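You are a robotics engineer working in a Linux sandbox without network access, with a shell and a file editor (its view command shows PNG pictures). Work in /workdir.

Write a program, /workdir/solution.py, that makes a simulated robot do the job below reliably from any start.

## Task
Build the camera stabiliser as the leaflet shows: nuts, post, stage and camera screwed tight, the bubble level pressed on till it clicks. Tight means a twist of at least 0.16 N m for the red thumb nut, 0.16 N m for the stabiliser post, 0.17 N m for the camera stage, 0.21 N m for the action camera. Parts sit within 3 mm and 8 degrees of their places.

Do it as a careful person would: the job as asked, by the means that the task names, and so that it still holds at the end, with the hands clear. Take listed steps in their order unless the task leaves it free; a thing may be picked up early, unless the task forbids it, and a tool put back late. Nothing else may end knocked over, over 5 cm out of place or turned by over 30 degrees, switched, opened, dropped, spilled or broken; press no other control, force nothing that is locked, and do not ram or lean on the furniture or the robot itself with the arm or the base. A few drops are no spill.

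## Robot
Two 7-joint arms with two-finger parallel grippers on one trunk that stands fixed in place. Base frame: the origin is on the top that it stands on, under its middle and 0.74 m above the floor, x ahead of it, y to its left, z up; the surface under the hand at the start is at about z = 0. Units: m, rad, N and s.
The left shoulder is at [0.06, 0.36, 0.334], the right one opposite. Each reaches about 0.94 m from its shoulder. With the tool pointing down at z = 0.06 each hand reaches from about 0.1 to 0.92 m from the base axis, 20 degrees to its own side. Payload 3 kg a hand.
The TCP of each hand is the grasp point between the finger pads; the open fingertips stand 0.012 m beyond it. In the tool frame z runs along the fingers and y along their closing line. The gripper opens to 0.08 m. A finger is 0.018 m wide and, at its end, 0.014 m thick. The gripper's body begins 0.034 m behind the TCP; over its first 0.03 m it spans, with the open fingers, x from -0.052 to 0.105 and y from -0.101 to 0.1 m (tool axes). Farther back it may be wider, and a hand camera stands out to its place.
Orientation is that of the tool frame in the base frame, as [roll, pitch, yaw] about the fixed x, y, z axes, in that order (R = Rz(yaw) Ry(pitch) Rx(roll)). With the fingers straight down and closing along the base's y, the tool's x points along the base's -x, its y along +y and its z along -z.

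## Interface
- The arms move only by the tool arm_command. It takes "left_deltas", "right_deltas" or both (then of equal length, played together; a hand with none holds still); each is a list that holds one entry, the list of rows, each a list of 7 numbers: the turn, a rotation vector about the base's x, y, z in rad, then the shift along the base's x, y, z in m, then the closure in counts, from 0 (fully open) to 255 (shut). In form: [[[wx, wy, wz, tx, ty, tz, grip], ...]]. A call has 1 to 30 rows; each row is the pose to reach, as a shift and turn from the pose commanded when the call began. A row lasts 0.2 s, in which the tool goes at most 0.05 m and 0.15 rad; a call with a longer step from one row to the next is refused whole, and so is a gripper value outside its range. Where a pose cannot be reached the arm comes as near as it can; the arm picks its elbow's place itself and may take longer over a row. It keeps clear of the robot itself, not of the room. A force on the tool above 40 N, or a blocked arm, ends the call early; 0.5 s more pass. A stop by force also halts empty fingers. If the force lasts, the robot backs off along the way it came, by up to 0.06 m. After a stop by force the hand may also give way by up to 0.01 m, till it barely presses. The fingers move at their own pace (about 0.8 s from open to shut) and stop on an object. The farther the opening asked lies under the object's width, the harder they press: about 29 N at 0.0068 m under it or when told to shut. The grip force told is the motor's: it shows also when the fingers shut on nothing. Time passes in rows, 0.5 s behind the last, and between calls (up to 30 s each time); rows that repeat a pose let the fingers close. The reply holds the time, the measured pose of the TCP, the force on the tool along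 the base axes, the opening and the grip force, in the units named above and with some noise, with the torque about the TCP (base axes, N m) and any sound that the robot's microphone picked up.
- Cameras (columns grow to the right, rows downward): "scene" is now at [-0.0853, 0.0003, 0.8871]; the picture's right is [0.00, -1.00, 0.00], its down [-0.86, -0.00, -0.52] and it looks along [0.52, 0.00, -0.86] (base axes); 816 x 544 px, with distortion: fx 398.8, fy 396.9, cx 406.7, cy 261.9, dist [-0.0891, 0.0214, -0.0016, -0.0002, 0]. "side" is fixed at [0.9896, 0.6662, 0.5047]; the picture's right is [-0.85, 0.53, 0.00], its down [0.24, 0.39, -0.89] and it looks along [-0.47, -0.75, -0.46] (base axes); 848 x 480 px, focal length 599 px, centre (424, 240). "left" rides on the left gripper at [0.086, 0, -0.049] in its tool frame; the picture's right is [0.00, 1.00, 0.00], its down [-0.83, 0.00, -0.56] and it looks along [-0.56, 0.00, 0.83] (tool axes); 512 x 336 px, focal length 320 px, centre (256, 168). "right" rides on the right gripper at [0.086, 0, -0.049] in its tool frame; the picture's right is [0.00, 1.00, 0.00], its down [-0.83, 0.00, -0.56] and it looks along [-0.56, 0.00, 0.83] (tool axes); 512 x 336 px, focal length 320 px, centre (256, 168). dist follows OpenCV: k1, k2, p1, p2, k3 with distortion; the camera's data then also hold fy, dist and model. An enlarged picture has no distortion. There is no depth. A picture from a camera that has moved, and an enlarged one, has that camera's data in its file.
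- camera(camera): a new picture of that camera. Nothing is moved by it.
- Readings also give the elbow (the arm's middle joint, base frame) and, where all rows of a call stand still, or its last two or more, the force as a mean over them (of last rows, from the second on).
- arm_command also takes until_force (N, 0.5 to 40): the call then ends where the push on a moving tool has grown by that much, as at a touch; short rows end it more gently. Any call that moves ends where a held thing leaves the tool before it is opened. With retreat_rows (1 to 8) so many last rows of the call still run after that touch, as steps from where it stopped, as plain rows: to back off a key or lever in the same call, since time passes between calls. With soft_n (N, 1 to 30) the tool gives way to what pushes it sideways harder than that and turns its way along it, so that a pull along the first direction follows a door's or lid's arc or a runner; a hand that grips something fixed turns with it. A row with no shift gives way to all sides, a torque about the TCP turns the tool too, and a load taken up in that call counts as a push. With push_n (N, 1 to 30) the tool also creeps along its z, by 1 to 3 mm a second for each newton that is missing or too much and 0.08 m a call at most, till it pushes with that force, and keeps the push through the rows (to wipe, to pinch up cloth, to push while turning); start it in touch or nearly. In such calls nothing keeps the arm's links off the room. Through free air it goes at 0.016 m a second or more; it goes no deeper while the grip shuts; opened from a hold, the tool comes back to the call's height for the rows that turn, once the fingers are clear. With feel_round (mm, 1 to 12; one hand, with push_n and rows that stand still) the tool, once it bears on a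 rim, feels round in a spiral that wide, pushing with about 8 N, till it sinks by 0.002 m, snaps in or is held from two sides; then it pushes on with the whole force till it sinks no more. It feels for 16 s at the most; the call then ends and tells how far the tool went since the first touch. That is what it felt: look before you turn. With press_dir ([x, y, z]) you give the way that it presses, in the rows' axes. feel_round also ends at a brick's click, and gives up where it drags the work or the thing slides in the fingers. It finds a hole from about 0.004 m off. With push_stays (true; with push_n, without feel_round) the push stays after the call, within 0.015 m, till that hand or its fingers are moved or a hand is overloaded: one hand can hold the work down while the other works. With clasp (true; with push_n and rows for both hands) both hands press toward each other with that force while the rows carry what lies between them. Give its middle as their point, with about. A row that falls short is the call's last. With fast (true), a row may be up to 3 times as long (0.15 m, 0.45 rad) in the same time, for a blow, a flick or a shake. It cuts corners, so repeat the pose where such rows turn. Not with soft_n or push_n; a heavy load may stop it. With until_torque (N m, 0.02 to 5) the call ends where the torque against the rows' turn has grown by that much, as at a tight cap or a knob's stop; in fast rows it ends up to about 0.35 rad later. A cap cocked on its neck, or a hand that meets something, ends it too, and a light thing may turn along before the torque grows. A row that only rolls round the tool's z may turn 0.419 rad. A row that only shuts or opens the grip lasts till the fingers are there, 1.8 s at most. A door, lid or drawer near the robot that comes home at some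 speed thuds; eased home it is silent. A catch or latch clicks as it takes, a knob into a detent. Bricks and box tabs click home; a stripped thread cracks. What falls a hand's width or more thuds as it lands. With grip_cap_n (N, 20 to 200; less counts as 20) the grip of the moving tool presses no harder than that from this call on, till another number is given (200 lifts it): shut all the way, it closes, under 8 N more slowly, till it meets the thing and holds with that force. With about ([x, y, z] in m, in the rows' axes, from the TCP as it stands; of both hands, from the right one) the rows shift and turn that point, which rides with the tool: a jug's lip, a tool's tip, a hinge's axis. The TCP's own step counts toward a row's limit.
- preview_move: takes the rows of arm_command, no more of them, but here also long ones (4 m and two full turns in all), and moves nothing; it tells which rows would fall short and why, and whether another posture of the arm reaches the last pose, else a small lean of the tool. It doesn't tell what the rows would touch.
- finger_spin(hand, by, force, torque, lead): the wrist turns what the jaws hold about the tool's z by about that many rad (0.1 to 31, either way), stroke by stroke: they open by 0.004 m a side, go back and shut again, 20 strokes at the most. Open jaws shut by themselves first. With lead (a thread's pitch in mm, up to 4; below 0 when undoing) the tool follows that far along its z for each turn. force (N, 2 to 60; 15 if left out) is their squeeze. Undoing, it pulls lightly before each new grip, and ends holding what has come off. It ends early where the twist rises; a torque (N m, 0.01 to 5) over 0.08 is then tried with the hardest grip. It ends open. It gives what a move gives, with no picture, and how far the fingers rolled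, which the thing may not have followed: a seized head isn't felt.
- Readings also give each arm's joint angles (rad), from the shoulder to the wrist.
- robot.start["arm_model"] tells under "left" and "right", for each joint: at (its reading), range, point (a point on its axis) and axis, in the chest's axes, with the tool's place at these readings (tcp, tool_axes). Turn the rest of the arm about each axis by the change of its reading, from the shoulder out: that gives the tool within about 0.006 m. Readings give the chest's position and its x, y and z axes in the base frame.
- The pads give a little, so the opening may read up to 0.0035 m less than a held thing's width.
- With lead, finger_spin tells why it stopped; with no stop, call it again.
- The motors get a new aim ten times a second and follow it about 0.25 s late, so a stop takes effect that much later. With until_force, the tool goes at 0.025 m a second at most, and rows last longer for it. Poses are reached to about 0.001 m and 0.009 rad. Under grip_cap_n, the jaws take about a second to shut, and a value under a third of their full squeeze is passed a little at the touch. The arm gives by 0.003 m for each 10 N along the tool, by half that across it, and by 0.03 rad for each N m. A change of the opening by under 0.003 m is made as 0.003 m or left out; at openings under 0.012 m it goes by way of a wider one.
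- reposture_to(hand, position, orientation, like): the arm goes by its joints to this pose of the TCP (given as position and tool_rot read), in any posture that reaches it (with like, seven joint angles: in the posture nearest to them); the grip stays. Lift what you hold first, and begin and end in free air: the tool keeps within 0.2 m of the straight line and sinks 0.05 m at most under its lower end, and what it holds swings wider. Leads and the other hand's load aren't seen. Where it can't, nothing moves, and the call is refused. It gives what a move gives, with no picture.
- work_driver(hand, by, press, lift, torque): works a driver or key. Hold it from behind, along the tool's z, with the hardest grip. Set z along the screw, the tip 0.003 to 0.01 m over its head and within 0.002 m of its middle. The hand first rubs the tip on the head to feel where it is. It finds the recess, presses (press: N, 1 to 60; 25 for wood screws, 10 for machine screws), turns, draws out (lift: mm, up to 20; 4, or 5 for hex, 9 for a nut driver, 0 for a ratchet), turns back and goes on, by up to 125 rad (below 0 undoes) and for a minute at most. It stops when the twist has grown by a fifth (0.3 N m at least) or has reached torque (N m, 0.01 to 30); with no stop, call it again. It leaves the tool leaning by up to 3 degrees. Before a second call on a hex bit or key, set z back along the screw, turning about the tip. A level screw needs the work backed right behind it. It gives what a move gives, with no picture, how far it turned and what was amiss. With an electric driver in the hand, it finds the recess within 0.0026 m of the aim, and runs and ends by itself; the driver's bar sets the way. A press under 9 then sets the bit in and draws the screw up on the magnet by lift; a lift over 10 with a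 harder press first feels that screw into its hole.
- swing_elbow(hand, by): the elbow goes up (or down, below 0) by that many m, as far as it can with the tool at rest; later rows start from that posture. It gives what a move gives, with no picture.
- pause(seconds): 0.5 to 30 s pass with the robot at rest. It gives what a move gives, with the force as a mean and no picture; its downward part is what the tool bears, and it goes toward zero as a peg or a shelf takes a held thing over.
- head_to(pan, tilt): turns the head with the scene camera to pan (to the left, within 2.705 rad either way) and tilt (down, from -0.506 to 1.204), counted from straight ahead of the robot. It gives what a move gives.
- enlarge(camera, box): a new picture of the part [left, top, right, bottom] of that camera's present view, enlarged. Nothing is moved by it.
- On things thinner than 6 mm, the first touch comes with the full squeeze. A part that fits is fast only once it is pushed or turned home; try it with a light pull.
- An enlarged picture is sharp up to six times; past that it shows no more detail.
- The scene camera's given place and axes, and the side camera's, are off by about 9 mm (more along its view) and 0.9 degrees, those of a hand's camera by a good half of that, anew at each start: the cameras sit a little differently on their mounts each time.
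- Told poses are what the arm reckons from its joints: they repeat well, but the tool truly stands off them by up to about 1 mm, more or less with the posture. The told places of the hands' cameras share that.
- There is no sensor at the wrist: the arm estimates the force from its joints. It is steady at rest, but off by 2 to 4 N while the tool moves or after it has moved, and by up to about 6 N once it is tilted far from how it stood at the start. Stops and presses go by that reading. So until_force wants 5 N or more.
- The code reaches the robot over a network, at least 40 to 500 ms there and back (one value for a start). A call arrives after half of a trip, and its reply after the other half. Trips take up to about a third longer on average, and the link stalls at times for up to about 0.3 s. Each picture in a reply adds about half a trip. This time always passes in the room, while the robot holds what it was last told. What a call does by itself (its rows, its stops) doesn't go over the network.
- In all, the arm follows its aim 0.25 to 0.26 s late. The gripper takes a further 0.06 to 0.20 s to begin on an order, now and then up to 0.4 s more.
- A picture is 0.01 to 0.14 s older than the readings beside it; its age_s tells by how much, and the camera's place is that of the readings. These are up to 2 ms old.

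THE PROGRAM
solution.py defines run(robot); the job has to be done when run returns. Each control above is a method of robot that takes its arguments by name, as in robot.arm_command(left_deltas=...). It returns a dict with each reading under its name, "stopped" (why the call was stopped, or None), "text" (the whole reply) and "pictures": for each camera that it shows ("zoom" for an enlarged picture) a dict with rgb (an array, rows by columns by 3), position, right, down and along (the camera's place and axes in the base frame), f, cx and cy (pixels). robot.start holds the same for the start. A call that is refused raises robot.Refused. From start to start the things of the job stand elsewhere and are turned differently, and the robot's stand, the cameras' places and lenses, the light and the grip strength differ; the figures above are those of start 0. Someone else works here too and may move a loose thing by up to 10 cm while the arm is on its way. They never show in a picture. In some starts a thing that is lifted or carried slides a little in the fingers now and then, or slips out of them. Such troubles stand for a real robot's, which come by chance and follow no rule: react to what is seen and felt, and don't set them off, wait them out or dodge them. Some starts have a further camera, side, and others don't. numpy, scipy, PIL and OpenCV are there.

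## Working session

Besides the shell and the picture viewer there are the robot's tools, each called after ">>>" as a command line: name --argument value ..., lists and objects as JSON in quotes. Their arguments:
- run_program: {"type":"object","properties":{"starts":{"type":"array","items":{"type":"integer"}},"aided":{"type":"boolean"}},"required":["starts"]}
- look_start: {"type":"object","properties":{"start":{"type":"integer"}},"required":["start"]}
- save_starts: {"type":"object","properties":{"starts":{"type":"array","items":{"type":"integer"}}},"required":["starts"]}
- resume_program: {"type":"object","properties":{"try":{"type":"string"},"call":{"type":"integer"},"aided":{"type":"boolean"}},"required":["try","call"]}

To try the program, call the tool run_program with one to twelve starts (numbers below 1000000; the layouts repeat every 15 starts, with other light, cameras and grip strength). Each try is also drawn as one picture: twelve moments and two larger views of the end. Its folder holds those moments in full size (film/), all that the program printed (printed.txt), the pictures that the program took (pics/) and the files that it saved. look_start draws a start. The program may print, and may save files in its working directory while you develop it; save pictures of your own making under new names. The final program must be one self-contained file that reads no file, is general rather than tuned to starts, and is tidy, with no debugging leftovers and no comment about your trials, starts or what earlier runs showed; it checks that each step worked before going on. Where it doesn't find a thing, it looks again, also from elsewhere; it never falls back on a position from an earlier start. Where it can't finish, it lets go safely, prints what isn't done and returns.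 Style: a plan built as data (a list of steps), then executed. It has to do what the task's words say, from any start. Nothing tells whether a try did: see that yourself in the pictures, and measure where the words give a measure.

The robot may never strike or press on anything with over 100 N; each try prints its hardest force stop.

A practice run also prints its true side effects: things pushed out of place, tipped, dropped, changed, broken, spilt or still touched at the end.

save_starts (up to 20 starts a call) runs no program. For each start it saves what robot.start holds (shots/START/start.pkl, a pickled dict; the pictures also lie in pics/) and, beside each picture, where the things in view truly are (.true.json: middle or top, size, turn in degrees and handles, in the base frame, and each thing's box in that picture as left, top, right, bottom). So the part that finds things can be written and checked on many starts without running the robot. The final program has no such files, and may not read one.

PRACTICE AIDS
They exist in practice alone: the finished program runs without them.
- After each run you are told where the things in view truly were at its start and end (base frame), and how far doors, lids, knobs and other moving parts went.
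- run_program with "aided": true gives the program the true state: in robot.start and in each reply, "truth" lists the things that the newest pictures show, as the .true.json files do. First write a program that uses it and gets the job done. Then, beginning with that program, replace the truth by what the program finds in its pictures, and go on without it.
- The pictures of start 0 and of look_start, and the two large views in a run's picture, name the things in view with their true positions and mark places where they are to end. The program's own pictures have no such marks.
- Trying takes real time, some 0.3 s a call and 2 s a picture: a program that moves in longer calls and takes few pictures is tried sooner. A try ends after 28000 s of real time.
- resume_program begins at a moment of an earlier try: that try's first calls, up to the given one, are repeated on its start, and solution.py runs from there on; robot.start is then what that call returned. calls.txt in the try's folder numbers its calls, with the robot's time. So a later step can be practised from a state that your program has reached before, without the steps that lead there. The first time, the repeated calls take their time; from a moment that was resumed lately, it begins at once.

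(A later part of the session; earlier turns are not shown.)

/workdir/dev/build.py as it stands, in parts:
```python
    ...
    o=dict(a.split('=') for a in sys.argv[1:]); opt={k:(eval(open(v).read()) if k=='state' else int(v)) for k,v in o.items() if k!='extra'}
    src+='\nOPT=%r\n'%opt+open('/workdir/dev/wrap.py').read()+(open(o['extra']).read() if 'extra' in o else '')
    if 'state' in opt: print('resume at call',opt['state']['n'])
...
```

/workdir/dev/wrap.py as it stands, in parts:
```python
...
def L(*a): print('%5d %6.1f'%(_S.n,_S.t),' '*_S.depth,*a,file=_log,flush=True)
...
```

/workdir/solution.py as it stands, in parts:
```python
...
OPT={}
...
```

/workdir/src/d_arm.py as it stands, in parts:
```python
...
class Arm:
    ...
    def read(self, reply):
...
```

```bash
cd /workdir; sed -n 1,330p src/f_job.py
```

```text
# ---------------------------------------------------------------------------- the job

THREAD_PITCH = 1.25 * MM
HOVER = 0.03
TOUCH, PRESS = 8, 30          # N
SNUG = 0.35                   # N m


def around(point, radius):
    return point + radius * np.vstack([np.eye(3), -np.eye(3)])


class Eyes:
    """Finds things and keeps the model of the bench up to date."""

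    def __init__(self, robot, bench, arms):
        self.robot, self.bench, self.arms = robot, bench, arms
        self.head, self.head_pose = Camera(robot, "scene", bench), None
        self.dismissed = []

    def from_head(self, centre, width):
        return self.head.snap(self.head_pose, centre + np.outer((-0.5, 0.5), Y * width))

    def halves(self):
        return [self.from_head(self.bench.mat.pose.p * (0.93, 1, 0) + Y * y, 0.74) for y in (-0.21, 0.21)]

    def first_survey(self):
        """Finds the mat, the foot and the leaflet, and tunes the head camera on the mat's edges."""
        bench = self.bench
        for arm in self.arms:
            arm.park()
        self.robot.head_to(pan=0, tilt=1.0)
        self.head_pose = camera_pose(self.robot.camera(camera="scene")["pictures"]["scene"])
        wide = self.from_head(X * 0.42, 1.3)
        wide.mat_colour = self.head.mat_colour = wide.colour_at(grid((0.4, 0.6, 0.02), (-0.2, 0.2, 0.02), 0))
        ahead = grid((0.3, 0.7, 0.01), (-0.55, 0.55, 0.01), 0)
        bench.mat = bench.candidates(wide, MAT, wide.middle_of("mat", ahead), [])[0]
        halves = self.halves()
        sheet = Thing(Kind("sheet", MAT.solids[:1]), bench.mat.pose)
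        self.head.mount = fit([sheet], [v.only("mat") for v in halves], (40, 25, 15, 8, 4, 3),
                              (30, 30, 0, 0, 0, 5), mount=True)
        bench.mat.pose = sheet.pose
        for view in (wide, *halves):
            view.pose = view.told @ self.head.mount
        between_arms = grid((0.1, 0.3, 0.005), (-0.27, 0.27, 0.005), 0.14)
        bench.fixtures = bench.candidates(wide, LEAFLET, wide.middle_of("paper", between_arms), [])[:1]
        self.find_foot(wide, halves)
        for thing in bench.recognise(halves, {PEG: 1, **{k: k.count for k in PARTS}}, bench.in_area, bench.things):
            (bench.fixtures if thing.kind is PEG else bench.loose).append(thing)

    def find_foot(self, wide, halves):
        bench = self.bench
        found = bench.recognise([wide], {FOOT: 1}, bench.in_area, [bench.mat, *bench.fixtures])
        if not found:
            raise Failed("the foot is not to be seen")
        fit(found, halves, (3, 2, 2), (10, 10, 0, 0, 0, 2))
        pose = upright(found[0].pose.p, np.pi / 2 + wrapped(found[0].pose.yaw - np.pi / 2, np.pi))
        if not bench.built:
            bench.built = [Thing(FOOT, pose)]
        motion = pose @ bench.foot.pose.inverse()
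        for thing in bench.built:
            thing.pose = motion @ thing.pose

    def lacking(self):
        there = [t.kind for t in (*self.bench.built, *self.bench.loose)]
        return {kind: kind.count - there.count(kind) for kind in PARTS if kind.count > there.count(kind)}

    def unsearched(self, points):
        return self.bench.in_area(points) & np.all([norm((points - p)[..., :2]) > 0.015 for p in self.dismissed], 0)

    def survey(self):
        """Looks the whole bench over again with the head camera."""
        bench = self.bench
        for arm in self.arms:
            arm.park()
        halves = self.halves()
        if likeness(bench.foot, halves, bench.built[1:]) < CLEAR:
            self.find_foot(self.from_head(bench.mat.pose.p, 1.1), halves)
        bench.loose = [t for t in bench.loose if likeness(t, halves, bench.apart_from(t)) > CLEAR]
        bench.loose += bench.recognise(halves, self.lacking(), self.unsearched, bench.things)

    def search(self, kind):
        """Sweeps the bench with the hand cameras till a part of this kind turns up."""
        bench = self.bench
        for y, x in product(np.linspace(-0.42, 0.42, 7), (-0.13, 0.11)):
            place = bench.mat.pose((y, x, MAT_HEIGHT))
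            arm = self.take(self.nearest_arms(place)[0])
            try:
                view = self.look(arm, around(place, 0.16), 0.32)
            except Failed:
                continue
            bench.loose += bench.recognise([view], self.lacking(), self.unsearched, bench.things)
            if any(t.kind is kind for t in bench.loose):
                return

    def nearest_arms(self, point):
        return sorted(self.arms, key=lambda arm: norm(arm.shoulder - point))

    def take(self, arm):
        """Clears the field for one arm, and tunes its camera if that is still to do."""
        for other in self.arms:
            if other is not arm:
                other.park()
        if not arm.calibrated:
            self.calibrate(arm)
        return arm

    def look(self, arm, points, distance, thing=None, unlike=None, lean=0, margin=WIDE):
        """Brings the hand camera to where it sees the points, or a thing among them, and takes a view."""
        centre = (points.min(0) + points.max(0)) / 2
        sights = thing.hull[::7] if thing else centre + (points - centre) * 0.1 + Z * 0.02
        others = self.bench.apart_from(thing, self.bench.mat)
        options = []
        for yaw, farther, tip in product(np.arange(0, 360, 30) * DEG, (0, 0.05, 0.11, 0.18), {lean, 20, -15}):
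            R = turn(Z * yaw) @ turn(-Y * tip * DEG) @ DOWN
            pose = Pose(centre - R @ arm.lens(Z * (distance + farther)), R)
            if Course(arm).is_clear([pose], margin):
                cost = 6 * farther + 0.02 * abs(tip - lean) + 0.1 * abs(lean_and_roll(arm.pose, pose)[1])
                cost += 0.15 * abs(wrapped(yaw)) + 4 * hidden(sights, pose(arm.lens.p), others).mean()
                if unlike:
                    cost += 2 * max(0.0, 0.8 - angle_between(unlike.pose.axis, R @ arm.lens.axis))
                options.append((cost, pose))
        for _, pose in sorted(options, key=lambda o: o[0])[:40]:
            course = Course(arm, FULL_GAP).travel(pose, margin)
            if course:
                arm.run(course)
                return arm.snap(points)
        raise Failed("found no place to look from")

    def calibrate(self, arm):
        """Finds how a hand camera sits on its mount, from views all round the foot."""
        bench, views = self.bench, []
        first = not any(a.calibrated for a in self.arms)
        seen_from_head, others = bench.foot.pose, bench.apart_from(bench.mat, bench.foot)
        view = self.look(arm, around(bench.foot.centre, 0.16), 0.27, bench.foot, margin=0.035)
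        foot = bench.candidates(view, FOOT, view.project(bench.foot.centre), others)[0]
        if foot.score < PLAUSIBLE:
            raise Failed("the foot is not where it was")
        views.append(view)
        outward = np.sign(arm.shoulder[1])
        for yaw, tip, distance, along in ((55, 0, 0.2, 0.06), (30, 25, 0.22, -0.07), (0, 0, 0.14, -0.07),
                                          (-10, -12, 0.15, 0.07), (-50, 20, 0.2, 0.07), (-90, 0, 0.24, 0),
                                          (-130, 10, 0.18, -0.06), (-175, 0, 0.16, 0.03)):
            for farther in (0, 0.04, 0.08, 0.13):
                R = turn(Z * yaw * DEG * outward) @ turn(-Y * tip * DEG) @ DOWN
                pose = Pose(foot.centre + Y * along - R @ arm.lens(Z * (distance + farther)), R)
                course = Course(arm, FULL_GAP).travel(pose, 0.035)
                if course and course.is_clear([pose], 0.03):
                    arm.run(course)
                    views.append(arm.snap(np.vstack([foot.hull, around(foot.centre, 0.12)])))
                    fit([foot], views[-1:], (12, 8, 4), (10, 10, 0, 0, 0, 3), others)
                    arm.camera.mount = fit([foot], views, (10, 6, 3, 2), (10, 10, 0.3, 0, 0, 2), others, mount=True)
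                    break
        arm.camera.mount = fit([foot], views, (2, 1.5, 1, 1), (3, 3, 0.3, 0, 0, 1), others, mount=True)
        if len(views) < 5 or min(likeness(foot, [v], others) for v in views) < PLAUSIBLE:
            arm.camera.mount = Pose()
            raise Failed("the views of the foot do not agree")
        arm.calibrated = True
        yaw = seen_from_head.yaw + wrapped(foot.pose.yaw - seen_from_head.yaw, np.pi)
        motion = upright(np.r_[foot.pose.p[:2], MAT_HEIGHT], yaw) @ seen_from_head.inverse()
        head_was_off = first and norm(foot.pose.p - seen_from_head.p) < 0.03
        for thing in bench.things if head_was_off else bench.built:
            thing.pose = motion @ thing.pose
        if head_was_off:
            self.head.mount = self.head_pose.inverse() @ motion @ self.head_pose @ self.head.mount

    def examine(self, arm, thing):
        """Measures a loose part from two sides, and brings its neighbours up to date."""
        bench, kind, place = self.bench, thing.kind, thing.centre
        first = self.look(arm, around(place, 0.12), 0.17 + 1.5 * kind.radius, thing)

        def near(points):
            return norm((points - place)[..., :2]) < 0.115

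        stale = [t for t in bench.loose if t is thing or norm((t.centre - place)[:2]) < 0.09 and t.kind is not POST
                 and first.in_sight(t.hull[::7], bench.apart_from(t, bench.mat)).mean() > 0.7]
        found = bench.recognise([first], Counter(t.kind for t in stale), near, bench.apart_from(*stale))
        for old, new in sorted(product(stale, found), key=lambda pair: norm(pair[0].centre - pair[1].centre)):
            if old.kind is new.kind and old in stale and new in found:
                old.pose, old.score = new.pose, new.score
                stale.remove(old)
                found.remove(new)
        if thing in stale:
            bench.loose.remove(thing)
            self.dismissed += [place] * bool(thing.score < CLEAR)
            raise Failed(f"the {kind.name} is not where it was seen")
        views = [first, self.look(arm, around(thing.centre, kind.radius + 0.025), 0.13 + 1.5 * kind.radius, thing, first)]
        others = bench.apart_from(thing)
        anchor = thing.pose(kind.solids[0].pose.p)
        guesses = [bench.candidates(view, kind, view.project(anchor), others) for view in views]
        crossing = nearest_to_rays([v.eye for v in views], [g[0].centre for g in guesses])
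        guesses = [g.moved(Pose(crossing - g.centre)) for g in (*guesses[0][:3], *guesses[1][:3])] + [copy(thing)]
        for guess in guesses:
            fit([guess], views, (5, 3, 2, 1.5, 1), (4, 4, 4, 8, 8, 8), others)
            guess.score = likeness(guess, views, others)
        best = max(guesses, key=lambda g: g.score)
        if min(likeness(best, [view], others) for view in views) < PLAUSIBLE:
            bench.loose.remove(thing)
            self.dismissed += [place] * bool(thing.score < CLEAR)
            raise Failed(f"the two views of the {kind.name} do not agree")
        if kind.reversible and best.pose.axis[2] < 0:
            best.pose = best.pose.turned(best.pose.R[:, 0] * np.pi, best.centre)
        if best.pose.tilt < 3 * DEG:
            best.pose = best.pose.turned(swing(best.pose.axis, Z), best.centre)
        height = bench.height_over_ground(kind, best.pose)
        thing.pose, thing.score = best.pose.shifted(-Z * height * (abs(height) < 2.5 * MM)), best.score

    def follow_work(self, view, also_hiding=()):
        """Follows the work, which stands loose on the mat."""
        bench = self.bench
        for thing in reversed(bench.built):
            thing.pose = thing.pose.shifted(Z * (MAT_HEIGHT - bench.foot.pose.p[2]))
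        others = [*bench.apart_from(bench.mat, *bench.built), *also_hiding]
        fit(bench.built, [view], (5, 3, 2, 1), (3, 3, 0.3, 0, 0, 1.5), others)


def nearest_to_rays(eyes, points):
    across = [np.eye(3) - np.outer(d, d) for d in unit(np.array(points) - eyes)]
    return np.linalg.solve(sum(across) + 1e-3 * np.eye(3), sum(A @ p for A, p in zip(across, points)) + 1e-3 * points[0])


class Job:
    def __init__(self, robot, plan):
        self.robot, self.bench, self.to_do = robot, Bench(), list(plan)
        self.arms = [Arm(robot, side, self.bench) for side in ("right", "left")]
        self.eyes = Eyes(robot, self.bench, self.arms)

    # ---- places

    def seat(self, step):
        return self.bench.foot.pose @ Pose(np.array(step.seat) * MM)

    def pin(self, step):
        """The built part that carries a step's pin, and the pin's tip in that part's frame."""
        seat, tips = self.seat(step), []
        for thing in self.bench.built:
            on_axis = norm(seat.local(thing.hull)[:, :2]) < 2 * MM
            if on_axis.any():
                tips.append((np.r_[seat.p[:2], thing.hull[on_axis, 2].max()], thing))
        tip, thing = max(tips, key=lambda t: t[0][2])
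        return thing, thing.pose.local(tip)

    def foreseen(self, kind):
        """The bench without loose parts, as it will be when a kind has its turn."""
        bench = copy(self.bench)
        earlier = takewhile(lambda step: step.kind is not kind, self.to_do)
        bench.built = [*bench.built, *(Thing(s.kind, self.seat(s)) for s in earlier if s.seat)]
        bench.loose = []
        return bench

    # ---- taking and laying down

    def way_to_grasp(self, arm, thing, grasp):
        """The course to just before a grasp, and the one that goes on till the part is lifted."""
        before = Course(arm, grasp.gap).travel(grasp.before)
        lifted = before.straight(grasp.pose, close_to=[thing])
        return before, lifted.straight(grasp.pose.shifted(Z * BACK_OFF), HAIR, [thing]).but(load=grasp.load)

    def grip(self, arm, thing, grasp, course):
        """Goes to a part, takes a last look at it and closes the fingers on it."""
        arm.run(course)
        others = self.bench.apart_from(thing)
        view, seen = arm.snap(around(thing.centre, thing.kind.radius + 0.012)), copy(thing)
        fit([seen], [view], (3, 2, 1), (1.5, 1.5, 0.2, 0, 0, 0 if thing.kind.round else 2), others)
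        if view.in_sight(seen.hull, others).mean() > 0.5 and likeness(seen, [view], others) < PLAUSIBLE:
            raise Failed(f"the {thing.kind.name} has moved")
        goal = seen.pose @ thing.pose.inverse() @ grasp.pose
        arm.go(goal.shifted(-goal.axis * (BACK_OFF - 0.01)))
        if arm.go(goal, 0.01, until_force=TOUCH) and (goal.p - arm.pose.p) @ goal.axis > 2.5 * MM:
            raise Failed(f"the fingers met something on their way to the {thing.kind.name}")
        arm.set_gap(0)
        if abs(arm.gap - grasp.width + 1.5 * MM) > 3.5 * MM:
            raise Failed(f"the fingers did not close well on the {thing.kind.name}")
        arm.load = seen.moved(arm.pose.inverse())
        arm.load.pose = arm.load.pose.shifted(Y * (grasp.load.pose.p - arm.load.pose.p))

    def lift(self, arm, thing):
        self.bench.loose.remove(thing)
        if thing.kind is POST and thing.pose.tilt < DEG:
            self.bench.fixtures.append(Thing(PIN, thing.pose))
        arm.go(arm.aim.shifted(Z * 0.02), 0.007)
        if arm.go(arm.aim.shifted(Z * (BACK_OFF - 0.02)), 0.02):
            raise Failed(f"the {thing.kind.name} does not come up")

    def measure_load(self, arm, view):
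        """Finds how the held part lies in the fingers now. Returns it where the view shows it."""
        part = arm.load.moved(view.tool)
        fit([part], [view], (5, 3, 2, 1.5, 1), (2, 2, 2, 4, 4, 0 if part.kind.round and part.pose.tilt < 0.2 else 4))
        if view.in_sight(part.hull, []).mean() > 0.25:
            if likeness(part, [view]) < PLAUSIBLE * 0.6:
                raise Failed(f"the {part.kind.name} does not lie in the fingers as it should")
            arm.load = part.moved(view.tool.inverse())
        return arm.load.moved(view.tool)

    def let_go(self, arm):
        """Opens the fingers and backs off."""
        arm.load = None
        arm.set_gap(min(FULL_GAP, arm.gap + 0.012))
        arm.go(arm.aim.shifted(-arm.aim.axis * BACK_OFF), 0.02)

    def lay_down(self, arm):
        """Puts the held part on a free spot of the mat, as nearly ready for mounting as can be."""
        bench, load, gap = self.bench, arm.load, min(FULL_GAP, arm.gap + 0.012)
        later = self.foreseen(load.kind)
        crowded = copy(later)
        crowded.loose = bench.loose
        spots = free_spots(crowded, load.kind, np.array([0.5, 0.5 * arm.shoulder[1], 0]))
        for (_, landing), spot in product(landings(load, arm.pose.R, gap)[:6], spots):
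            poses = [upright(spot, yaw) @ landing for yaw in np.arange(0, 360, 30) * DEG]
            for pose in sorted(poses, key=lambda p: abs(lean_and_roll(arm.pose, p)[1]) + 2 * p.axis @ unit(arm.shoulder - spot)):
                part, hand = load.moved(pose), Course(arm, gap)
                away = line(pose, pose.shifted(-pose.axis * BACK_OFF), 0.01)
                if not (hand.is_clear([pose, *away], 0.01, [part])
                        and bench.is_clear(np.insert(part.hull + Z * 3 * MM, 3, 0, axis=1), 0.012, [part])):
                    continue
                course = hand.travel(pose.shifted(Z * 0.035))
                if course.straight(pose, close_to=[part]).straight(away[-1], close_to=[part]):
                    arm.run(course)
                    arm.go(pose, 0.01, until_force=TOUCH)
                    up = max((*load.kind.ready, *load.kind.rests), key=lambda up: part.pose.R[2] @ up)
                    part.pose = part.pose.turned(swing(part.pose.R @ up, Z), part.centre)
                    part.pose = part.pose.shifted(-Z * bench.height_over_ground(part.kind, part.pose))
                    bench.loose.append(part)
                    return self.let_go(arm)
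        raise Failed(f"found no place to put the {load.kind.name} down")

    def restage(self, arm, thing):
        """Moves a part to where it is easier to take, and sets it upright. Tells whether it could."""
        ranked = []
        for grasp in grasps(self.bench, thing, False):
```

```bash
cd /workdir; sed -n 330,700p src/f_job.py; ls runs; nproc
```

```text
        for grasp in grasps(self.bench, thing, False):
            ways = landings(grasp.load, grasp.pose.R, grasp.gap)
            if ways:
                ranked.append((ways[0][0] + 0.3 * grasp.cost + 0.02 * abs(lean_and_roll(arm.pose, grasp.pose)[1]), grasp))
        for _, grasp in sorted(ranked, key=lambda r: r[0])[:30]:
            course, lifted = self.way_to_grasp(arm, thing, grasp)
            if lifted:
                self.grip(arm, thing, grasp, course)
                self.lift(arm, thing)
                self.measure_load(arm, arm.snap(arm.load.moved(arm.pose).hull))
                self.lay_down(arm)
                return True
        return False

    def choose(self, kind):
        """The loose part of a kind that is surest to be one, searched for if need be."""
        for find in (self.eyes.survey, lambda: self.eyes.search(kind)):
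            if not any(t.kind is kind for t in self.bench.loose):
                find()
        things = [t for t in self.bench.loose if t.kind is kind]
        if not things:
            self.eyes.dismissed = []
            raise Failed(f"no {kind.name} is to be seen")
        return min(things, key=lambda t: (t.score < CLEAR) + norm(t.centre - self.bench.foot.centre))

    def fetch(self, step):
        """Takes a part so that it can be mounted; it is restaged first where it lies badly."""
        thing = self.choose(step.kind)
        for _ in range(4):
            for arm in self.eyes.nearest_arms(thing.centre + Y * step.side * 0.15):
                self.eyes.examine(self.eyes.take(arm), thing)
                options = grasps(self.bench, thing, True)
                options.sort(key=lambda g: g.cost + 0.08 * abs(lean_and_roll(arm.pose, g.pose)[1]))
                for grasp in options[:16]:
                    course, lifted = self.way_to_grasp(arm, thing, grasp)
                    with self.bench.without(thing):
                        possible = lifted and self.way_to_seat(lifted, step)
                    if possible:
                        self.grip(arm, thing, grasp, course)
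                        self.lift(arm, thing)
                        return arm
                if self.restage(arm, thing):
                    thing = self.bench.loose[-1]
                    break
            else:
                break
        raise Failed(f"found no way to take the {step.kind.name}")

    # ---- mounting

    def lowest(self, tool, tip):
        """A tool pose, raised so far that the palm stays over a pin's tip."""
        return raised(tool, tip[2] - PALM + 3 * MM) if norm((tool.p - tip)[:2]) < 0.02 else tool

    def way_to_seat(self, course, step):
        """The course, carried on till its load hangs over its pin."""
        seat, (carrier, tip) = self.seat(step), self.pin(step)
        tip = carrier.pose(tip)
        tools = [seat @ upright((0, 0, 0), yaw * DEG) @ course.load.pose.inverse()
                 for yaw in sorted(range(-180, 180, 15), key=abs)]
        if step.kind.round:
            tools.sort(key=lambda t: abs(lean_and_roll(course.pose, t)[1]) + abs(wrapped(t.yaw - np.pi)))
        for tool in tools:
            low = self.lowest(tool.shifted(Z * MM), tip)
            opened = course.but(gap=min(FULL_GAP, course.gap + 0.012 * (course.arm.load is not None)))
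            away = line(low, low.shifted(-low.axis * BACK_OFF), 0.01)
            if opened.is_clear([low, *away], CLOSE, self.bench.built):
                over = course.travel(tool.shifted(Z * (tip[2] - seat.p[2] + HOVER)))
                if over.straight(low, close_to=self.bench.built).straight(away[-1], close_to=self.bench.built):
                    return over
        return course.but(q=None)

    def free_roll(self, arm, sense):
        """How far the hand can roll where it is."""
        course = Course(arm)
        room = course.roll_room(sense)
        for angle in np.arange(0.2, room + 0.2, 0.2):
            if not course.is_clear([arm.pose.turned(Z * sense * angle)], CLOSE, self.bench.built):
                return angle - 0.2
        return room

    def line_up(self, arm, step):
        """Brings the held part over its pin by sight. Returns the pin's tip and the tool's pose at home."""
        for _ in range(3):
            carrier, tip = self.pin(step)
            part = arm.load.moved(arm.pose)
            view = arm.snap(np.vstack([part.hull, around(carrier.pose(tip), 0.04)]))
            part = self.measure_load(arm, view)
            self.eyes.follow_work(view, [part])
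            others, carrier = [part, *self.bench.apart_from(carrier, self.bench.mat)], copy(carrier)
            fit([carrier], [view], (1.5, 1, 1), (1, 1, 0.3, 0, 0, 1 if carrier.kind is FOOT else 3), others)
            if view.in_sight(carrier.hull, others).mean() > 0.15 and likeness(carrier, [view], others) < PLAUSIBLE:
                raise Failed("the work is not where it was")
            tip = carrier.pose(tip)
            level = part.pose.turned(swing(part.pose.axis, Z))
            over = Pose(np.r_[tip[:2], tip[2] + HOVER], level.R) @ arm.load.pose.inverse()
            if norm((part.pose.p - tip)[:2]) < 1.5 * MM and part.pose.tilt < 2 * DEG:
                break
            arm.go(over, 0.02)
        return tip, over.shifted(Z * (self.seat(step).p[2] - tip[2] - HOVER))

    def thread_on(self, arm, step):
        """Lowers the held part onto its pin, as far as it goes without force."""
        for attempt in range(4):
            tip, home = self.line_up(arm, step)
            length = tip[2] - self.seat(step).p[2]
            arm.settle(home.shifted(Z * (length + 3 * MM)), arm.load.pose.p)
            goal = self.lowest(home, tip)

            def is_on():
                needed = 1.5 * MM if step.turns or step.kind is LEVEL else min(length - 8 * MM, 20 * MM)
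                return home.p[2] + length - arm.pose.p[2] > needed

            if arm.go(goal, 0.005, until_force=TOUCH) and not is_on() and attempt:
                arm.follow([arm.aim] * 3, push_n=TOUCH, feel_round=3 + attempt, press_dir=[0, 0, -1])
                arm.go(Pose(np.r_[arm.aim.p[:2], goal.p[2]], arm.aim.R), 0.005, until_force=TOUCH)
            if is_on():
                return home.shifted((arm.pose.p - home.p) * (1, 1, 0))
            arm.go(raised(arm.aim, home.p[2] + length + HOVER), 0.01)
        raise Failed(f"the {step.kind.name} does not go onto its pin")

    def sight(self, arm, step):
        """Looks at a step's pin. Returns the part on it, and how far it stands above its seat."""
        bench, kind = self.bench, step.kind
        carrier, tip = self.pin(step)
        length = carrier.pose(tip)[2] - self.seat(step).p[2]
        part = Thing(kind, self.seat(step))
        reach = kind.radius if kind.round else 1.5 * kind.radius
        view = self.eyes.look(arm, around(part.pose(Z * kind.height / 2), reach + 0.04), 0.14 + 1.5 * reach, part)
        self.eyes.follow_work(view, [part])
        others, guesses = bench.apart_from(bench.mat), []
        for height, yaw in product(np.arange(0, length, 3 * MM), range(0, 360, 360 if kind.round else 12)):
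            guesses.append(Thing(kind, self.seat(step) @ upright(Z * height, yaw * DEG)))
            slide(view, guesses[-1], others, 1.5 * MM)
        guesses = sorted(guesses, key=lambda g: -g.score)[:4]
        for guess in guesses:
            guess.pose = upright(np.r_[self.seat(step).p[:2], guess.pose.p[2]], guess.pose.yaw)
            fit([guess], [view], (3, 2, 1.5, 1), (0.2, 0.2, 3, 0, 0, 0 if kind.round else 8), others)
            guess.score = likeness(guess, [view], others)
        part = max(guesses, key=lambda g: g.score)
        if part.score < PLAUSIBLE:
            raise Failed(f"the {kind.name} is not on its pin")
        return part, part.pose.p[2] - self.seat(step).p[2]

    def take_hold(self, arm, part):
        """Grips a part that sits on its pin, from above."""
        self.bench.loose.append(part)
        try:
            for grasp in sorted(grasps(self.bench, part, True), key=lambda g: g.cost + 0.1 * abs(wrapped(g.pose.yaw - np.pi))):
                course, lifted = self.way_to_grasp(arm, part, grasp)
                if lifted and grasp.pose.axis[2] < -0.99:
                    return self.grip(arm, part, grasp, course)
            raise Failed(f"found no way to grip the {part.kind.name} on its pin")
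        finally:
            self.bench.loose.remove(part)

    def mount(self, step, drive_home, tolerance):
        arm = self.fetch(step)
        arm.run(self.way_to_seat(Course(arm), step))
        if step.turns and step.kind.round:
            arm.roll(self.free_roll(arm, 1))
        home = self.thread_on(arm, step)
        for attempt in range(3):
            drive_home(arm, step, home, attempt)
            self.let_go(arm)
            part, height = self.sight(arm, step)
            if height < tolerance:
                part.pose = upright(self.seat(step).p, part.pose.yaw)
                return self.bench.built.append(part)
            self.take_hold(arm, part)
            home = arm.aim.shifted(-Z * height)
        raise Failed(f"the {step.kind.name} does not go home")

    def push_down(self, arm, step, home, again):
        if again:
            arm.go(home, 0.003, until_force=2 * TOUCH)

    def push_to_click(self, arm, step, home, again):
        arm.go(Pose(np.r_[arm.aim.p[:2], home.p[2] - 0.012], arm.aim.R), 0.001, until_force=PRESS)
        arm.go(raised(arm.aim, arm.pose.p[2]))

    def turn_tight(self, arm, step, home, again):
        """Screws the held part down in strokes, slowly near the end, till the wrist feels it tight."""
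        width, axis = arm.gap, arm.pose(arm.load.pose.p)
        turned, quick_till = 0.0, 0 if again else (step.turns - 1.5) * 2 * np.pi
        while turned < (step.turns + 3) * 2 * np.pi:
            stroke, start = self.free_roll(arm, -1), arm.pose
            rate = ROW_ROLL if turned + stroke < quick_till else 0.12
            sink = min(stroke * THREAD_PITCH / (2 * np.pi), max(0.0, arm.aim.p[2] - home.p[2]))
            if stroke > 0.3 and arm.roll(-stroke, rate, sink, axis, until_torque=SNUG):
                if arm.roll(-0.15, 0.01, until_torque=SNUG):
                    return
                stroke = -lean_and_roll(start, arm.pose)[1] % (2 * np.pi)
            turned += stroke
            arm.load = None
            arm.set_gap(width + 0.012 if step.kind.round else FULL_GAP)
            arm.relax()
            arm.go(Pose(np.r_[axis[:2], max(arm.aim.p[2], home.p[2])], turn(swing(arm.aim.axis, -Z)) @ arm.aim.R))
            back = self.free_roll(arm, 1)
            arm.roll(back if step.kind.round else np.pi * (back >= np.pi))
            arm.set_gap(0)
            if abs(arm.gap - width) > 3 * MM:
                raise Failed(f"the {step.kind.name} has come off its thread")
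            axis = arm.aim.p
        raise Failed(f"the {step.kind.name} does not get tight")

    # ---- the steps

    def look_round(self, step):
        self.bench.__init__()
        self.eyes.first_survey()

    def slide_on(self, step):
        self.mount(step, self.push_down, 2.2 * MM)

    def screw_on(self, step):
        self.mount(step, self.turn_tight, 1.5 * MM)

    def press_on(self, step):
        self.mount(step, self.push_to_click, 1.2 * MM)

    def make_room(self, step):
        """Moves those parts away that the hand could not reach beside the finished stabiliser."""
        for thing in list(self.bench.loose):
            if thing.kind is not POST and norm((thing.centre - self.bench.foot.centre)[:2]) < 0.2:
                if not any(g.margin == WIDE for g in grasps(self.foreseen(thing.kind), thing, False)):
                    arm = self.eyes.take(self.eyes.nearest_arms(thing.centre + Y * 0.15)[0])
                    self.eyes.examine(arm, thing)
                    self.restage(arm, thing)

    def point_handle(self, step):
        """Swings the handle round on the post till it points as the leaflet shows."""
        bench, seated = self.bench, next(s for s in PLAN if s.kind is HANDLE)
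        for _ in range(3):
            handle = next(t for t in bench.built if t.kind is HANDLE)
            off = wrapped(bench.foot.pose.yaw - handle.pose.yaw)
            if abs(off) < 3 * DEG:
                return
            arm = self.eyes.take(self.eyes.nearest_arms(handle.centre + Y * 0.15)[0])
            with bench.without(handle):
                self.take_hold(arm, handle)
                arm.roll(np.sign(off) * min(abs(off), self.free_roll(arm, np.sign(off))), ROW_TURN)
                self.let_go(arm)
                handle.pose = upright(handle.pose.p, self.sight(arm, seated)[0].pose.yaw)
        raise Failed("the handle does not stay as it is turned")

    def finish(self, step):
        for arm in self.arms:
            arm.park()

    # ---- carrying out the plan

    def free_hands(self):
        """After a failure: puts down what is held, and backs off."""
        for arm in self.arms:
            arm.aim = arm.pose
            if arm.load:
                try:
                    arm.go(raised(arm.pose, max(t.top for t in self.bench.built) + arm.load.kind.height + 0.04), 0.01)
                    self.lay_down(arm)
                except Failed:
                    if arm.load:
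                        self.let_go(arm)
            elif norm(arm.pose.p - arm.berth.p) > 0.01:
                self.let_go(arm)

    def carry_out(self):
        while self.to_do:
            step = self.to_do[0]
            for attempt in range(6):
                try:
                    if attempt and self.bench.built:
                        self.eyes.survey()
                    step.action(self, step)
                    break
                except (Failed, self.robot.Refused) as trouble:
                    print(f"{step.name}: {trouble}")
                    self.free_hands()
            else:
                self.finish(step)
                return
            self.to_do.pop(0)


@dataclass(eq=False)
class Step:
    name: str
    action: object
    kind: Kind = None
    seat: tuple = None        # the part's place in the foot's frame, in mm
    turns: float = 0          # about how long its thread is
    side: int = 1             # the hand that is preferred: 1 is the left one


STUDS = (STUD_SPACING, -STUD_SPACING)
PLAN = [
    Step("look round", Job.look_round),
    *[Step("put on a large counterweight", Job.slide_on, LARGE, (x, 0, z), side=-1) for z in (12, 22) for x in STUDS],
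    *[Step("put on a small counterweight", Job.slide_on, SMALL, (x, 0, 32), side=-1) for x in STUDS],
    *[Step("screw on a thumb nut", Job.screw_on, NUT, (x, 0, 41), turns=6, side=-1) for x in STUDS],
    Step("make room round the foot", Job.make_room),
    Step("screw on the post", Job.screw_on, POST, (0, 0, 12), turns=5),
    Step("put on the bearing ring", Job.slide_on, RING, (0, 0, 128)),
    Step("put on the handle", Job.slide_on, HANDLE, (0, 0, 136)),
    Step("point the handle ahead", Job.point_handle),
    Step("put on the collar", Job.slide_on, COLLAR, (0, 0, 156)),
    Step("screw on the stage", Job.screw_on, STAGE, (0, 0, 167.5), turns=3),
    Step("screw on the camera", Job.screw_on, CAMERA, (0, 0, 189.5), turns=3.25),
    Step("press on the bubble level", Job.press_on, LEVEL, (0, 0, 233.5)),
    Step("take the hands away", Job.finish),
]


def run(robot):
    job = Job(robot, PLAN)
    job.carry_out()
    print("Not done: " + ", ".join(step.name for step in job.to_do) if job.to_do else "The stabiliser is built.")
002_start2
003_start0
004_start0
005_start0
006_start10
007_start10
008_start10
008_start12
009_start10
010_start10
011_start10
012_start10
013_start15
013_start16
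013_start17
013_start18
013_start19
013_start20
013_start21
013_start22
013_start23
013_start24
013_start25
013_start26
014_start15
014_start16
015_start15
016_start15
016_start17
016_start25
2
```

```bash
cd /workdir; ls runs/016_start15 | head -50; grep -n "STEP\|FAILED" runs/016_start15/log.txt | head -40; grep -n "STEP\|FAILED" runs/016_start17/log.txt | head -60;  grep -n "STEP\|FAILED" runs/016_start25/log.txt | head -40
```

```text
calls.txt
film
film.png
log.txt
pics
printed.txt
solution.py
state01.txt
state02.txt
state03.txt
v0011_1_first_survey.jpg
v0011_2_first_survey.jpg
v0011_3_first_survey.jpg
v0027_4_calibrate.jpg
v0027_5_calibrate.jpg
v0027_6_calibrate.jpg
v0031_7_examine.jpg
v0031_8_examine.jpg
v0036_9_grip.jpg
v0045_10_survey.jpg
v0045_11_survey.jpg
v0049_12_examine.jpg
v0049_13_examine.jpg
v0054_14_failed_grip.jpg
v0061_15_survey.jpg
v0061_16_survey.jpg
v0066_17_examine.jpg
v0066_18_examine.jpg
v0072_19_grip.jpg
v0076_20_line_up.jpg
v0081_21_line_up.jpg
v0091_22_sight.jpg
v0095_23_examine.jpg
v0095_24_examine.jpg
v0100_25_grip.jpg
v0106_26_line_up.jpg
v0106_27_line_up.jpg
v0112_28_sight.jpg
v0119_29_survey.jpg
v0119_30_survey.jpg
v0121_31_survey.jpg
v0121_32_survey.jpg
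v0123_33_survey.jpg
v0123_34_survey.jpg
v0125_35_survey.jpg
v0125_36_survey.jpg
v0127_37_survey.jpg
v0127_38_survey.jpg
1:    0    0.0  === STEP 0 look round wall 0
29:   11    9.4  === STEP 1 put on a large counterweight wall 34
99:   45   76.8  === STEP 1 put on a large counterweight wall 97
111:   54   96.9    FAILED the fingers did not close well on the large counterweight
112:   54   96.9   FAILED the fingers did not close well on the large counterweight
139:   61  104.0  === STEP 1 put on a large counterweight wall 125
181:   91  162.7  === STEP 2 put on a large counterweight wall 196
212:  112  191.4  === STEP 3 put on a large counterweight wall 233
215:  112  191.4    FAILED found no place to look from
216:  112  191.4   FAILED found no place to look from
243:  119  199.8  === STEP 3 put on a large counterweight wall 246
246:  119  199.8    FAILED found no place to look from
247:  119  199.8   FAILED found no place to look from
269:  121  199.8  === STEP 3 put on a large counterweight wall 256
272:  121  199.8    FAILED found no place to look from
273:  121  199.8   FAILED found no place to look from
295:  123  199.8  === STEP 3 put on a large counterweight wall 266
298:  123  199.8    FAILED found no place to look from
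299:  123  199.8   FAILED found no place to look from
321:  125  199.8  === STEP 3 put on a large counterweight wall 276
324:  125  199.8    FAILED found no place to look from
325:  125  199.8   FAILED found no place to look from
347:  127  199.8  === STEP 3 put on a large counterweight wall 285
350:  127  199.8    FAILED found no place to look from
351:  127  199.8   FAILED found no place to look from
1:    0    0.0  === STEP 0 look round wall 0
29:   11    9.5  === STEP 1 put on a large counterweight wall 34
103:   58  103.2  === STEP 2 put on a large counterweight wall 130
138:   81  135.5  === STEP 3 put on a large counterweight wall 172
182:  112  180.8  === STEP 4 put on a large counterweight wall 233
213:  133  212.8  === STEP 5 put on a small counterweight wall 291
241:  152  240.1  === STEP 6 put on a small counterweight wall 326
244:  152  240.1    FAILED found no place to look from
245:  152  240.1   FAILED found no place to look from
272:  159  249.2  === STEP 6 put on a small counterweight wall 335
339:  203  335.4  === STEP 7 screw on a thumb nut wall 411
427:  281  500.1  === STEP 8 screw on a thumb nut wall 855
448:  295  528.8    FAILED the work is not where it was
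449:  295  528.8   FAILED the work is not where it was
453:  296  530.4    FAILED found no place to put the red thumb nut down
479:  303  541.0  === STEP 8 screw on a thumb nut wall 894
491:  312  564.6    FAILED found no place to look from
492:  312  564.6   FAILED found no place to look from
519:  319  574.8  === STEP 8 screw on a thumb nut wall 921
531:  328  597.6    FAILED found no place to look from
532:  328  597.6   FAILED found no place to look from
559:  335  608.1  === STEP 8 screw on a thumb nut wall 949
571:  344  630.9    FAILED found no place to look from
572:  344  630.9   FAILED found no place to look from
599:  351  641.3  === STEP 8 screw on a thumb nut wall 977
611:  360  664.1    FAILED found no place to look from
612:  360  664.1   FAILED found no place to look from
639:  367  674.3  === STEP 8 screw on a thumb nut wall 1004
649:  373  687.0     FAILED the red thumb nut has moved
650:  373  687.0    FAILED the red thumb nut has moved
651:  373  687.0   FAILED the red thumb nut has moved
1:    0    0.0  === STEP 0 look round wall 0
29:   11   10.3  === STEP 1 put on a large counterweight wall 32
86:   46   82.3  === STEP 2 put on a large counterweight wall 104
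114:   65  110.9  === STEP 3 put on a large counterweight wall 139
144:   86  142.2  === STEP 4 put on a large counterweight wall 177
184:  113  183.5  === STEP 5 put on a small counterweight wall 249
214:  134  213.2  === STEP 6 put on a small counterweight wall 282
242:  153  242.1  === STEP 7 screw on a thumb nut wall 312
319:  220  402.4  === STEP 8 screw on a thumb nut wall 775
340:  234  431.5    FAILED the work is not where it was
341:  234  431.5   FAILED the work is not where it was
372:  244  448.6  === STEP 8 screw on a thumb nut wall 825
9287: 9144 9818.7  === STEP 9 make room round the foot wall 16327
9288: 9144 9818.7  === STEP 10 screw on the post wall 16329
9411: 9241 10040.3   FAILED the stabiliser post does not get tight
9438: 9249 10048.6  === STEP 10 screw on the post wall 16819
9484: 9255 10066.3    FAILED found no place to look from
9485: 9255 10066.3   FAILED found no place to look from
9513: 9262 10077.7  === STEP 10 screw on the post wall 16856
9559: 9268 10091.1    FAILED found no place to look from
9560: 9268 10091.1   FAILED found no place to look from
9588: 9275 10102.0  === STEP 10 screw on the post wall 16887
9634: 9281 10116.2    FAILED found no place to look from
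9635: 9281 10116.2   FAILED found no place to look from
9663: 9288 10126.8  === STEP 10 screw on the post wall 16920
9709: 9294 10141.2    FAILED found no place to look from
9710: 9294 10141.2   FAILED found no place to look from
9738: 9301 10151.3  === STEP 10 screw on the post wall 16951
9784: 9307 10165.7    FAILED found no place to look from
9785: 9307 10165.7   FAILED found no place to look from
```

View /workdir/start0/pics/000_scene.png

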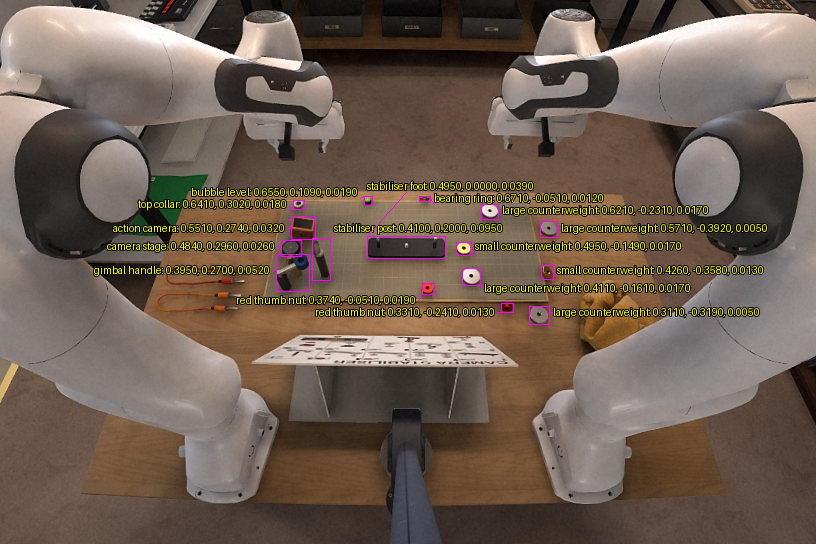

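```bash
cd /workdir; python - <<'E'
s=open('dev/wrap.py').read()
s=s.replace("""            _S.n+=1
            try:""","""            _S.n+=1
            if _time.time()-_S.t0>OPT.get('wall',3600) or _S.n>OPT.get('calls',1800): L('LIMIT'); print('LIMIT'); raise SystemError
            try:""")
open('dev/wrap.py','w').write(s)
E
sed -n 205,245p runs/016_start15/log.txt | cut -c1-260; cat dev/load.py; cat dev/x1.py; tail -3 runs/016_start15/calls.txt | cut -c1-400; ls runs/016_start15/pics | head
```

```text
  107  185.1   . r arm_ n3 g255  p [495.7 -74.   81.4] yaw -0.6 tilt 0.1 F [-1.0, 0.3, 0.6] T [-0.13, 0.02, -0.07] gap 45.2 gf 32 q  
  108  187.6   . r arm_ n9 g255 {'until_force': 8} p [495.9 -73.7  38.4] yaw -0.6 tilt 0.2 F [-1.2, -1.5, 5.4] T [-0.12, 0.08, -0.03] gap 43.6 gf 27 q [ 0.5  0.5  0.1  2.3 -0.1  0.4  0.7] 
  109  188.8  . r arm_ n1 g77  p [495.7 -73.9  36.5] yaw -0.6 tilt 0.6 F [-1.3, -0.2, 2.3] T [-0.1, 0.07, -0.08] gap 55.6 gf 0 q  
  110  190.2  . r arm_ n3 g77  p [495.5 -74.   91.8] yaw -0.6 tilt 0.3 F [0.4, 0.8, 0.4] T [-0.13, 0.04, -0.11] gap 55.6 gf 0 q  
  110  190.2  > sight right 
  111  191.4   . r arm_ n2 g0  p [482.8 -74.1 123.9] yaw -0.2 tilt 0.3 F [-1.8, 0.1, 0.4] T [0.05, -0.17, -0.07] gap 79.6 gf 0 q  
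  112  191.4   height 0.2 large counterweight [494.9 -74.2  24.2] yaw 90.0 tilt 0.0 s0.42 | err [-0.1 -0.2  0.2] true yaw -73.0 tilt 0 foot [495.1  -2.3  11.9] yaw 90.0 tilt 0.0
  112  191.4  === STEP 3 put on a large counterweight wall 233
  112  191.4  > fetch 
  112  191.4   > examine right large counterweight
  112  191.4    FAILED found no place to look from
  112  191.4   FAILED found no place to look from
  112  191.4  > free_hands
  113  193.7   . r arm_ n1 g0  p [482.8 -74.  123.7] yaw -0.1 tilt 0.3 F [-1.9, 0.2, 0.5] T [0.03, -0.19, -0.08] gap 79.6 gf 0 q  
  114  194.9   . r arm_ n3 g0  p [482.7 -74.  179.2] yaw -0.1 tilt 0.2 F [-0.8, 0.5, 0.5] T [-0.13, 0.09, 0.02] gap 79.6 gf 0 q  
  114  194.9  > survey
  115  196.2   . r arm_ n3 g0  p [482.3 -74.2 280.7] yaw 0.0 tilt 0.1 F [-0.8, -1.3, 1.4] T [0.12, -0.08, 0.15] gap 79.6 gf 0 q  
  116  197.6   . r arm_ n3 g0  p [482.3 -74.1 380.7] yaw -0.1 tilt 0.1 F [0.0, -0.4, 1.4] T [0.1, -0.09, -0.13] gap 79.6 gf 0 q  
  117  199.8   . r repo n1 g0  p [ 359.1 -620.6  360.3] yaw -34.2 tilt 0.1 F [0.7, -1.5, 2.4] T [0.17, 0.05, -0.01] gap 79.6 gf 0 q  
  119  199.8   mat [504.6  -0.3   0. ] yaw 90.0 tilt 0.0 s0.54
  119  199.8   leaflet [258.1  34.4   0.1] yaw 90.0 tilt 0.0 s0.65
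  119  199.8   wooden peg [418.2 274.7  12. ] yaw 0.8 tilt 0.0 s0.35
  119  199.8   stabiliser foot [495.1  -2.3  11.9] yaw 90.0 tilt 0.0 s0.00
  119  199.8   large counterweight [495.1  69.7  23.9] yaw 90.0 tilt 0.0 s0.45 | err [-0.9 -0.3 -0.1] true yaw -108.0 tilt 0
  119  199.8   large counterweight [495.1 -74.3  23.9] yaw 90.0 tilt 0.0 s0.42 | err [ 0.1 -0.3 -0.1] true yaw -73.0 tilt 0
  119  199.8   action camera [525.2 274.2  35.5] yaw 89.5 tilt 91.0 s0.62 | err [-0.7  0.9 -0.1] true yaw 89.0 tilt 90
  119  199.8   gimbal handle [409.  248.2  71.8] yaw -145.1 tilt 2.0 s0.59 | err [-0.5  0.  -0. ] true yaw -147.0 tilt 0
  119  199.8   red thumb nut [373.2 -51.6  12. ] yaw 2.1 tilt 0.0 s0.47 | err [-0.8 -0.6  0. ] true yaw -92.0 tilt 0
  119  199.8   bubble level [655.4 109.1  12. ] yaw -0.1 tilt 0.0 s0.59 | err [0.4 0.1 0.1] true yaw -105.0 tilt 0
  119  199.8   camera stage [483.5 296.9  12. ] yaw 0.9 tilt 0.0 s0.59 | err [-0.5  0.9 -0. ] true yaw 102.0 tilt 0
  119  199.8   small counterweight [ 424.3 -357.1    9.1] yaw -0.8 tilt 32.4 s0.58 | err [-1.7 -1.5 -0.1] true yaw 2.0 tilt 30
  119  199.8   red thumb nut [ 335.4 -243.8   14.2] yaw -146.7 tilt 91.6 s0.57 | err [-2.5 -1.6  1. ] true yaw 81.0 tilt 90
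  119  199.8   bearing ring [668.6 -51.7   9.2] yaw 0.4 tilt 40.2 s0.49 | err [ 0.2 -0.6  0.3] true yaw -159.0 tilt 39
  119  199.8   small counterweight [ 494.2 -150.5   12. ] yaw 0.3 tilt 0.0 s0.58 | err [-0.8 -1.5 -0.5] true yaw 82.0 tilt 0
  119  199.8   stabiliser post [408.4 199.7  12. ] yaw 1.0 tilt 0.0 s0.49 | err [-1.6 -0.3 -0.5] true yaw 90.0 tilt 0
  119  199.8   top collar [641.4 303.1  12. ] yaw -0.6 tilt 0.0 s0.49 | err [ 0.4  1.1 -0.5] true yaw -47.0 tilt 0
  119  199.8   large counterweight [ 570.8 -393.7    0. ] yaw -1.4 tilt 0.0 s0.46 | err [-0.2 -1.7  0. ] true yaw 117.0 tilt 0
  119  199.8   large counterweight [ 309.2 -320.6    0. ] yaw -2.1 tilt 0.0 s0.45 | err [-1.8 -1.6  0. ] true yaw -131.0 tilt 0
  119  199.8  === STEP 3 put on a large counterweight wall 246
  119  199.8  > fetch 
  119  199.8   > examine right large counterweight
import glob,os,pickle,sys,time
os.environ['OMP_NUM_THREADS']=os.environ['OPENBLAS_NUM_THREADS']='1'
exec(compile(''.join(open(f).read() for f in sorted(glob.glob('/workdir/src/[a-z]_*.py'))),'/workdir/tmp/all.py','exec'))
open('/workdir/tmp/all.py','w').write(''.join(open(f).read() for f in sorted(glob.glob('/workdir/src/[a-z]_*.py'))))
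np.set_printoptions(precision=3,suppress=True,linewidth=200); cv2.setNumThreads(1)
def draw(view,things,scale=1,label=True,others=()):
    im=cv2.resize(view.rgb[...,::-1].clip(0,255).astype('u1'),None,fx=scale,fy=scale,interpolation=cv2.INTER_CUBIC)
    for t in things:
        P,T=t.outline(view.eye,max(2.5*view.scale(t.centre)/scale,.5*MM)); P=P[view.in_sight(P,[o for o in (*things,*others) if o is not t])]
        for u in (view.project(P)+.5)*scale-.5: cv2.circle(im,(int(round(u[0])),int(round(u[1]))),0,(255,0,255),-1)
        u=view.project(t.centre)*scale
        if label and abs(u).max()<1e4: cv2.putText(im,'%s %.2f'%(t.kind.name[:5],t.score),(int(u[0])+15,int(u[1])-12),0,.4,(255,255,0),1)
    return im
def tile(ims,cols):
    ims=list(ims); h=max(i.shape[0] for i in ims); w=max(i.shape[1] for i in ims)
    ims=[np.pad(i,((0,h-i.shape[0]),(0,w-i.shape[1]),(0,0))) for i in ims]
    while len(ims)%cols: ims.append(np.zeros_like(ims[0]))
    return np.vstack([np.hstack(ims[i:i+cols]) for i in range(0,len(ims),cols)])
def extra(job):
    a=job.arms[0]; rng=np.random.default_rng(0); E={}
    goal=Pose((.5,-.15,.22),DOWN)
    a.go(goal)
    def err(tag): E.setdefault(tag,[]).append(np.r_[(a.pose.p-a.aim.p)*1000,turn_vector(a.pose.R@a.aim.R.T)/DEG])
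    for i in range(6):
        g=Pose(goal.p+rng.normal(size=3)*(.05,.05,0),turn(Z*rng.uniform(-1,2))@DOWN)
        a.go(g.shifted(Z*.03)); err('travel')
        a.follow([a.aim]); err('still1')
        a.follow([a.aim]*3); err('still3')
        a.go(g,.02); err('down fast')
        a.go(g.shifted(Z*.03)); a.go(g,.004); err('down slow')
        a.go(g.shifted(Z*.03)); a.go(g,.02,until_force=8); err('down guarded')
        a.go(g.shifted(-Z*.003),.02,until_force=8); err('3mm guarded')
        a.go(a.aim.shifted(X*.0005),until_force=8); err('.5mm x guarded')
        a.go(a.aim.shifted(Y*.0005)); err('.5mm y')
        a.go(a.aim.shifted(Y*.0005)); err('.5mm y again')
    np.set_printoptions(precision=2,suppress=True)
    for k,v in E.items(): L(k,'\n',np.array(v).T[:5])
125 216.4 s enlarge
126 221.3 s enlarge
127 221.5 s enlarge
000_left.json
000_left.png
000_right.json
000_right.png
000_scene.json
000_scene.png
000_side.json
000_side.png
009_scene.json
009_scene.png
```

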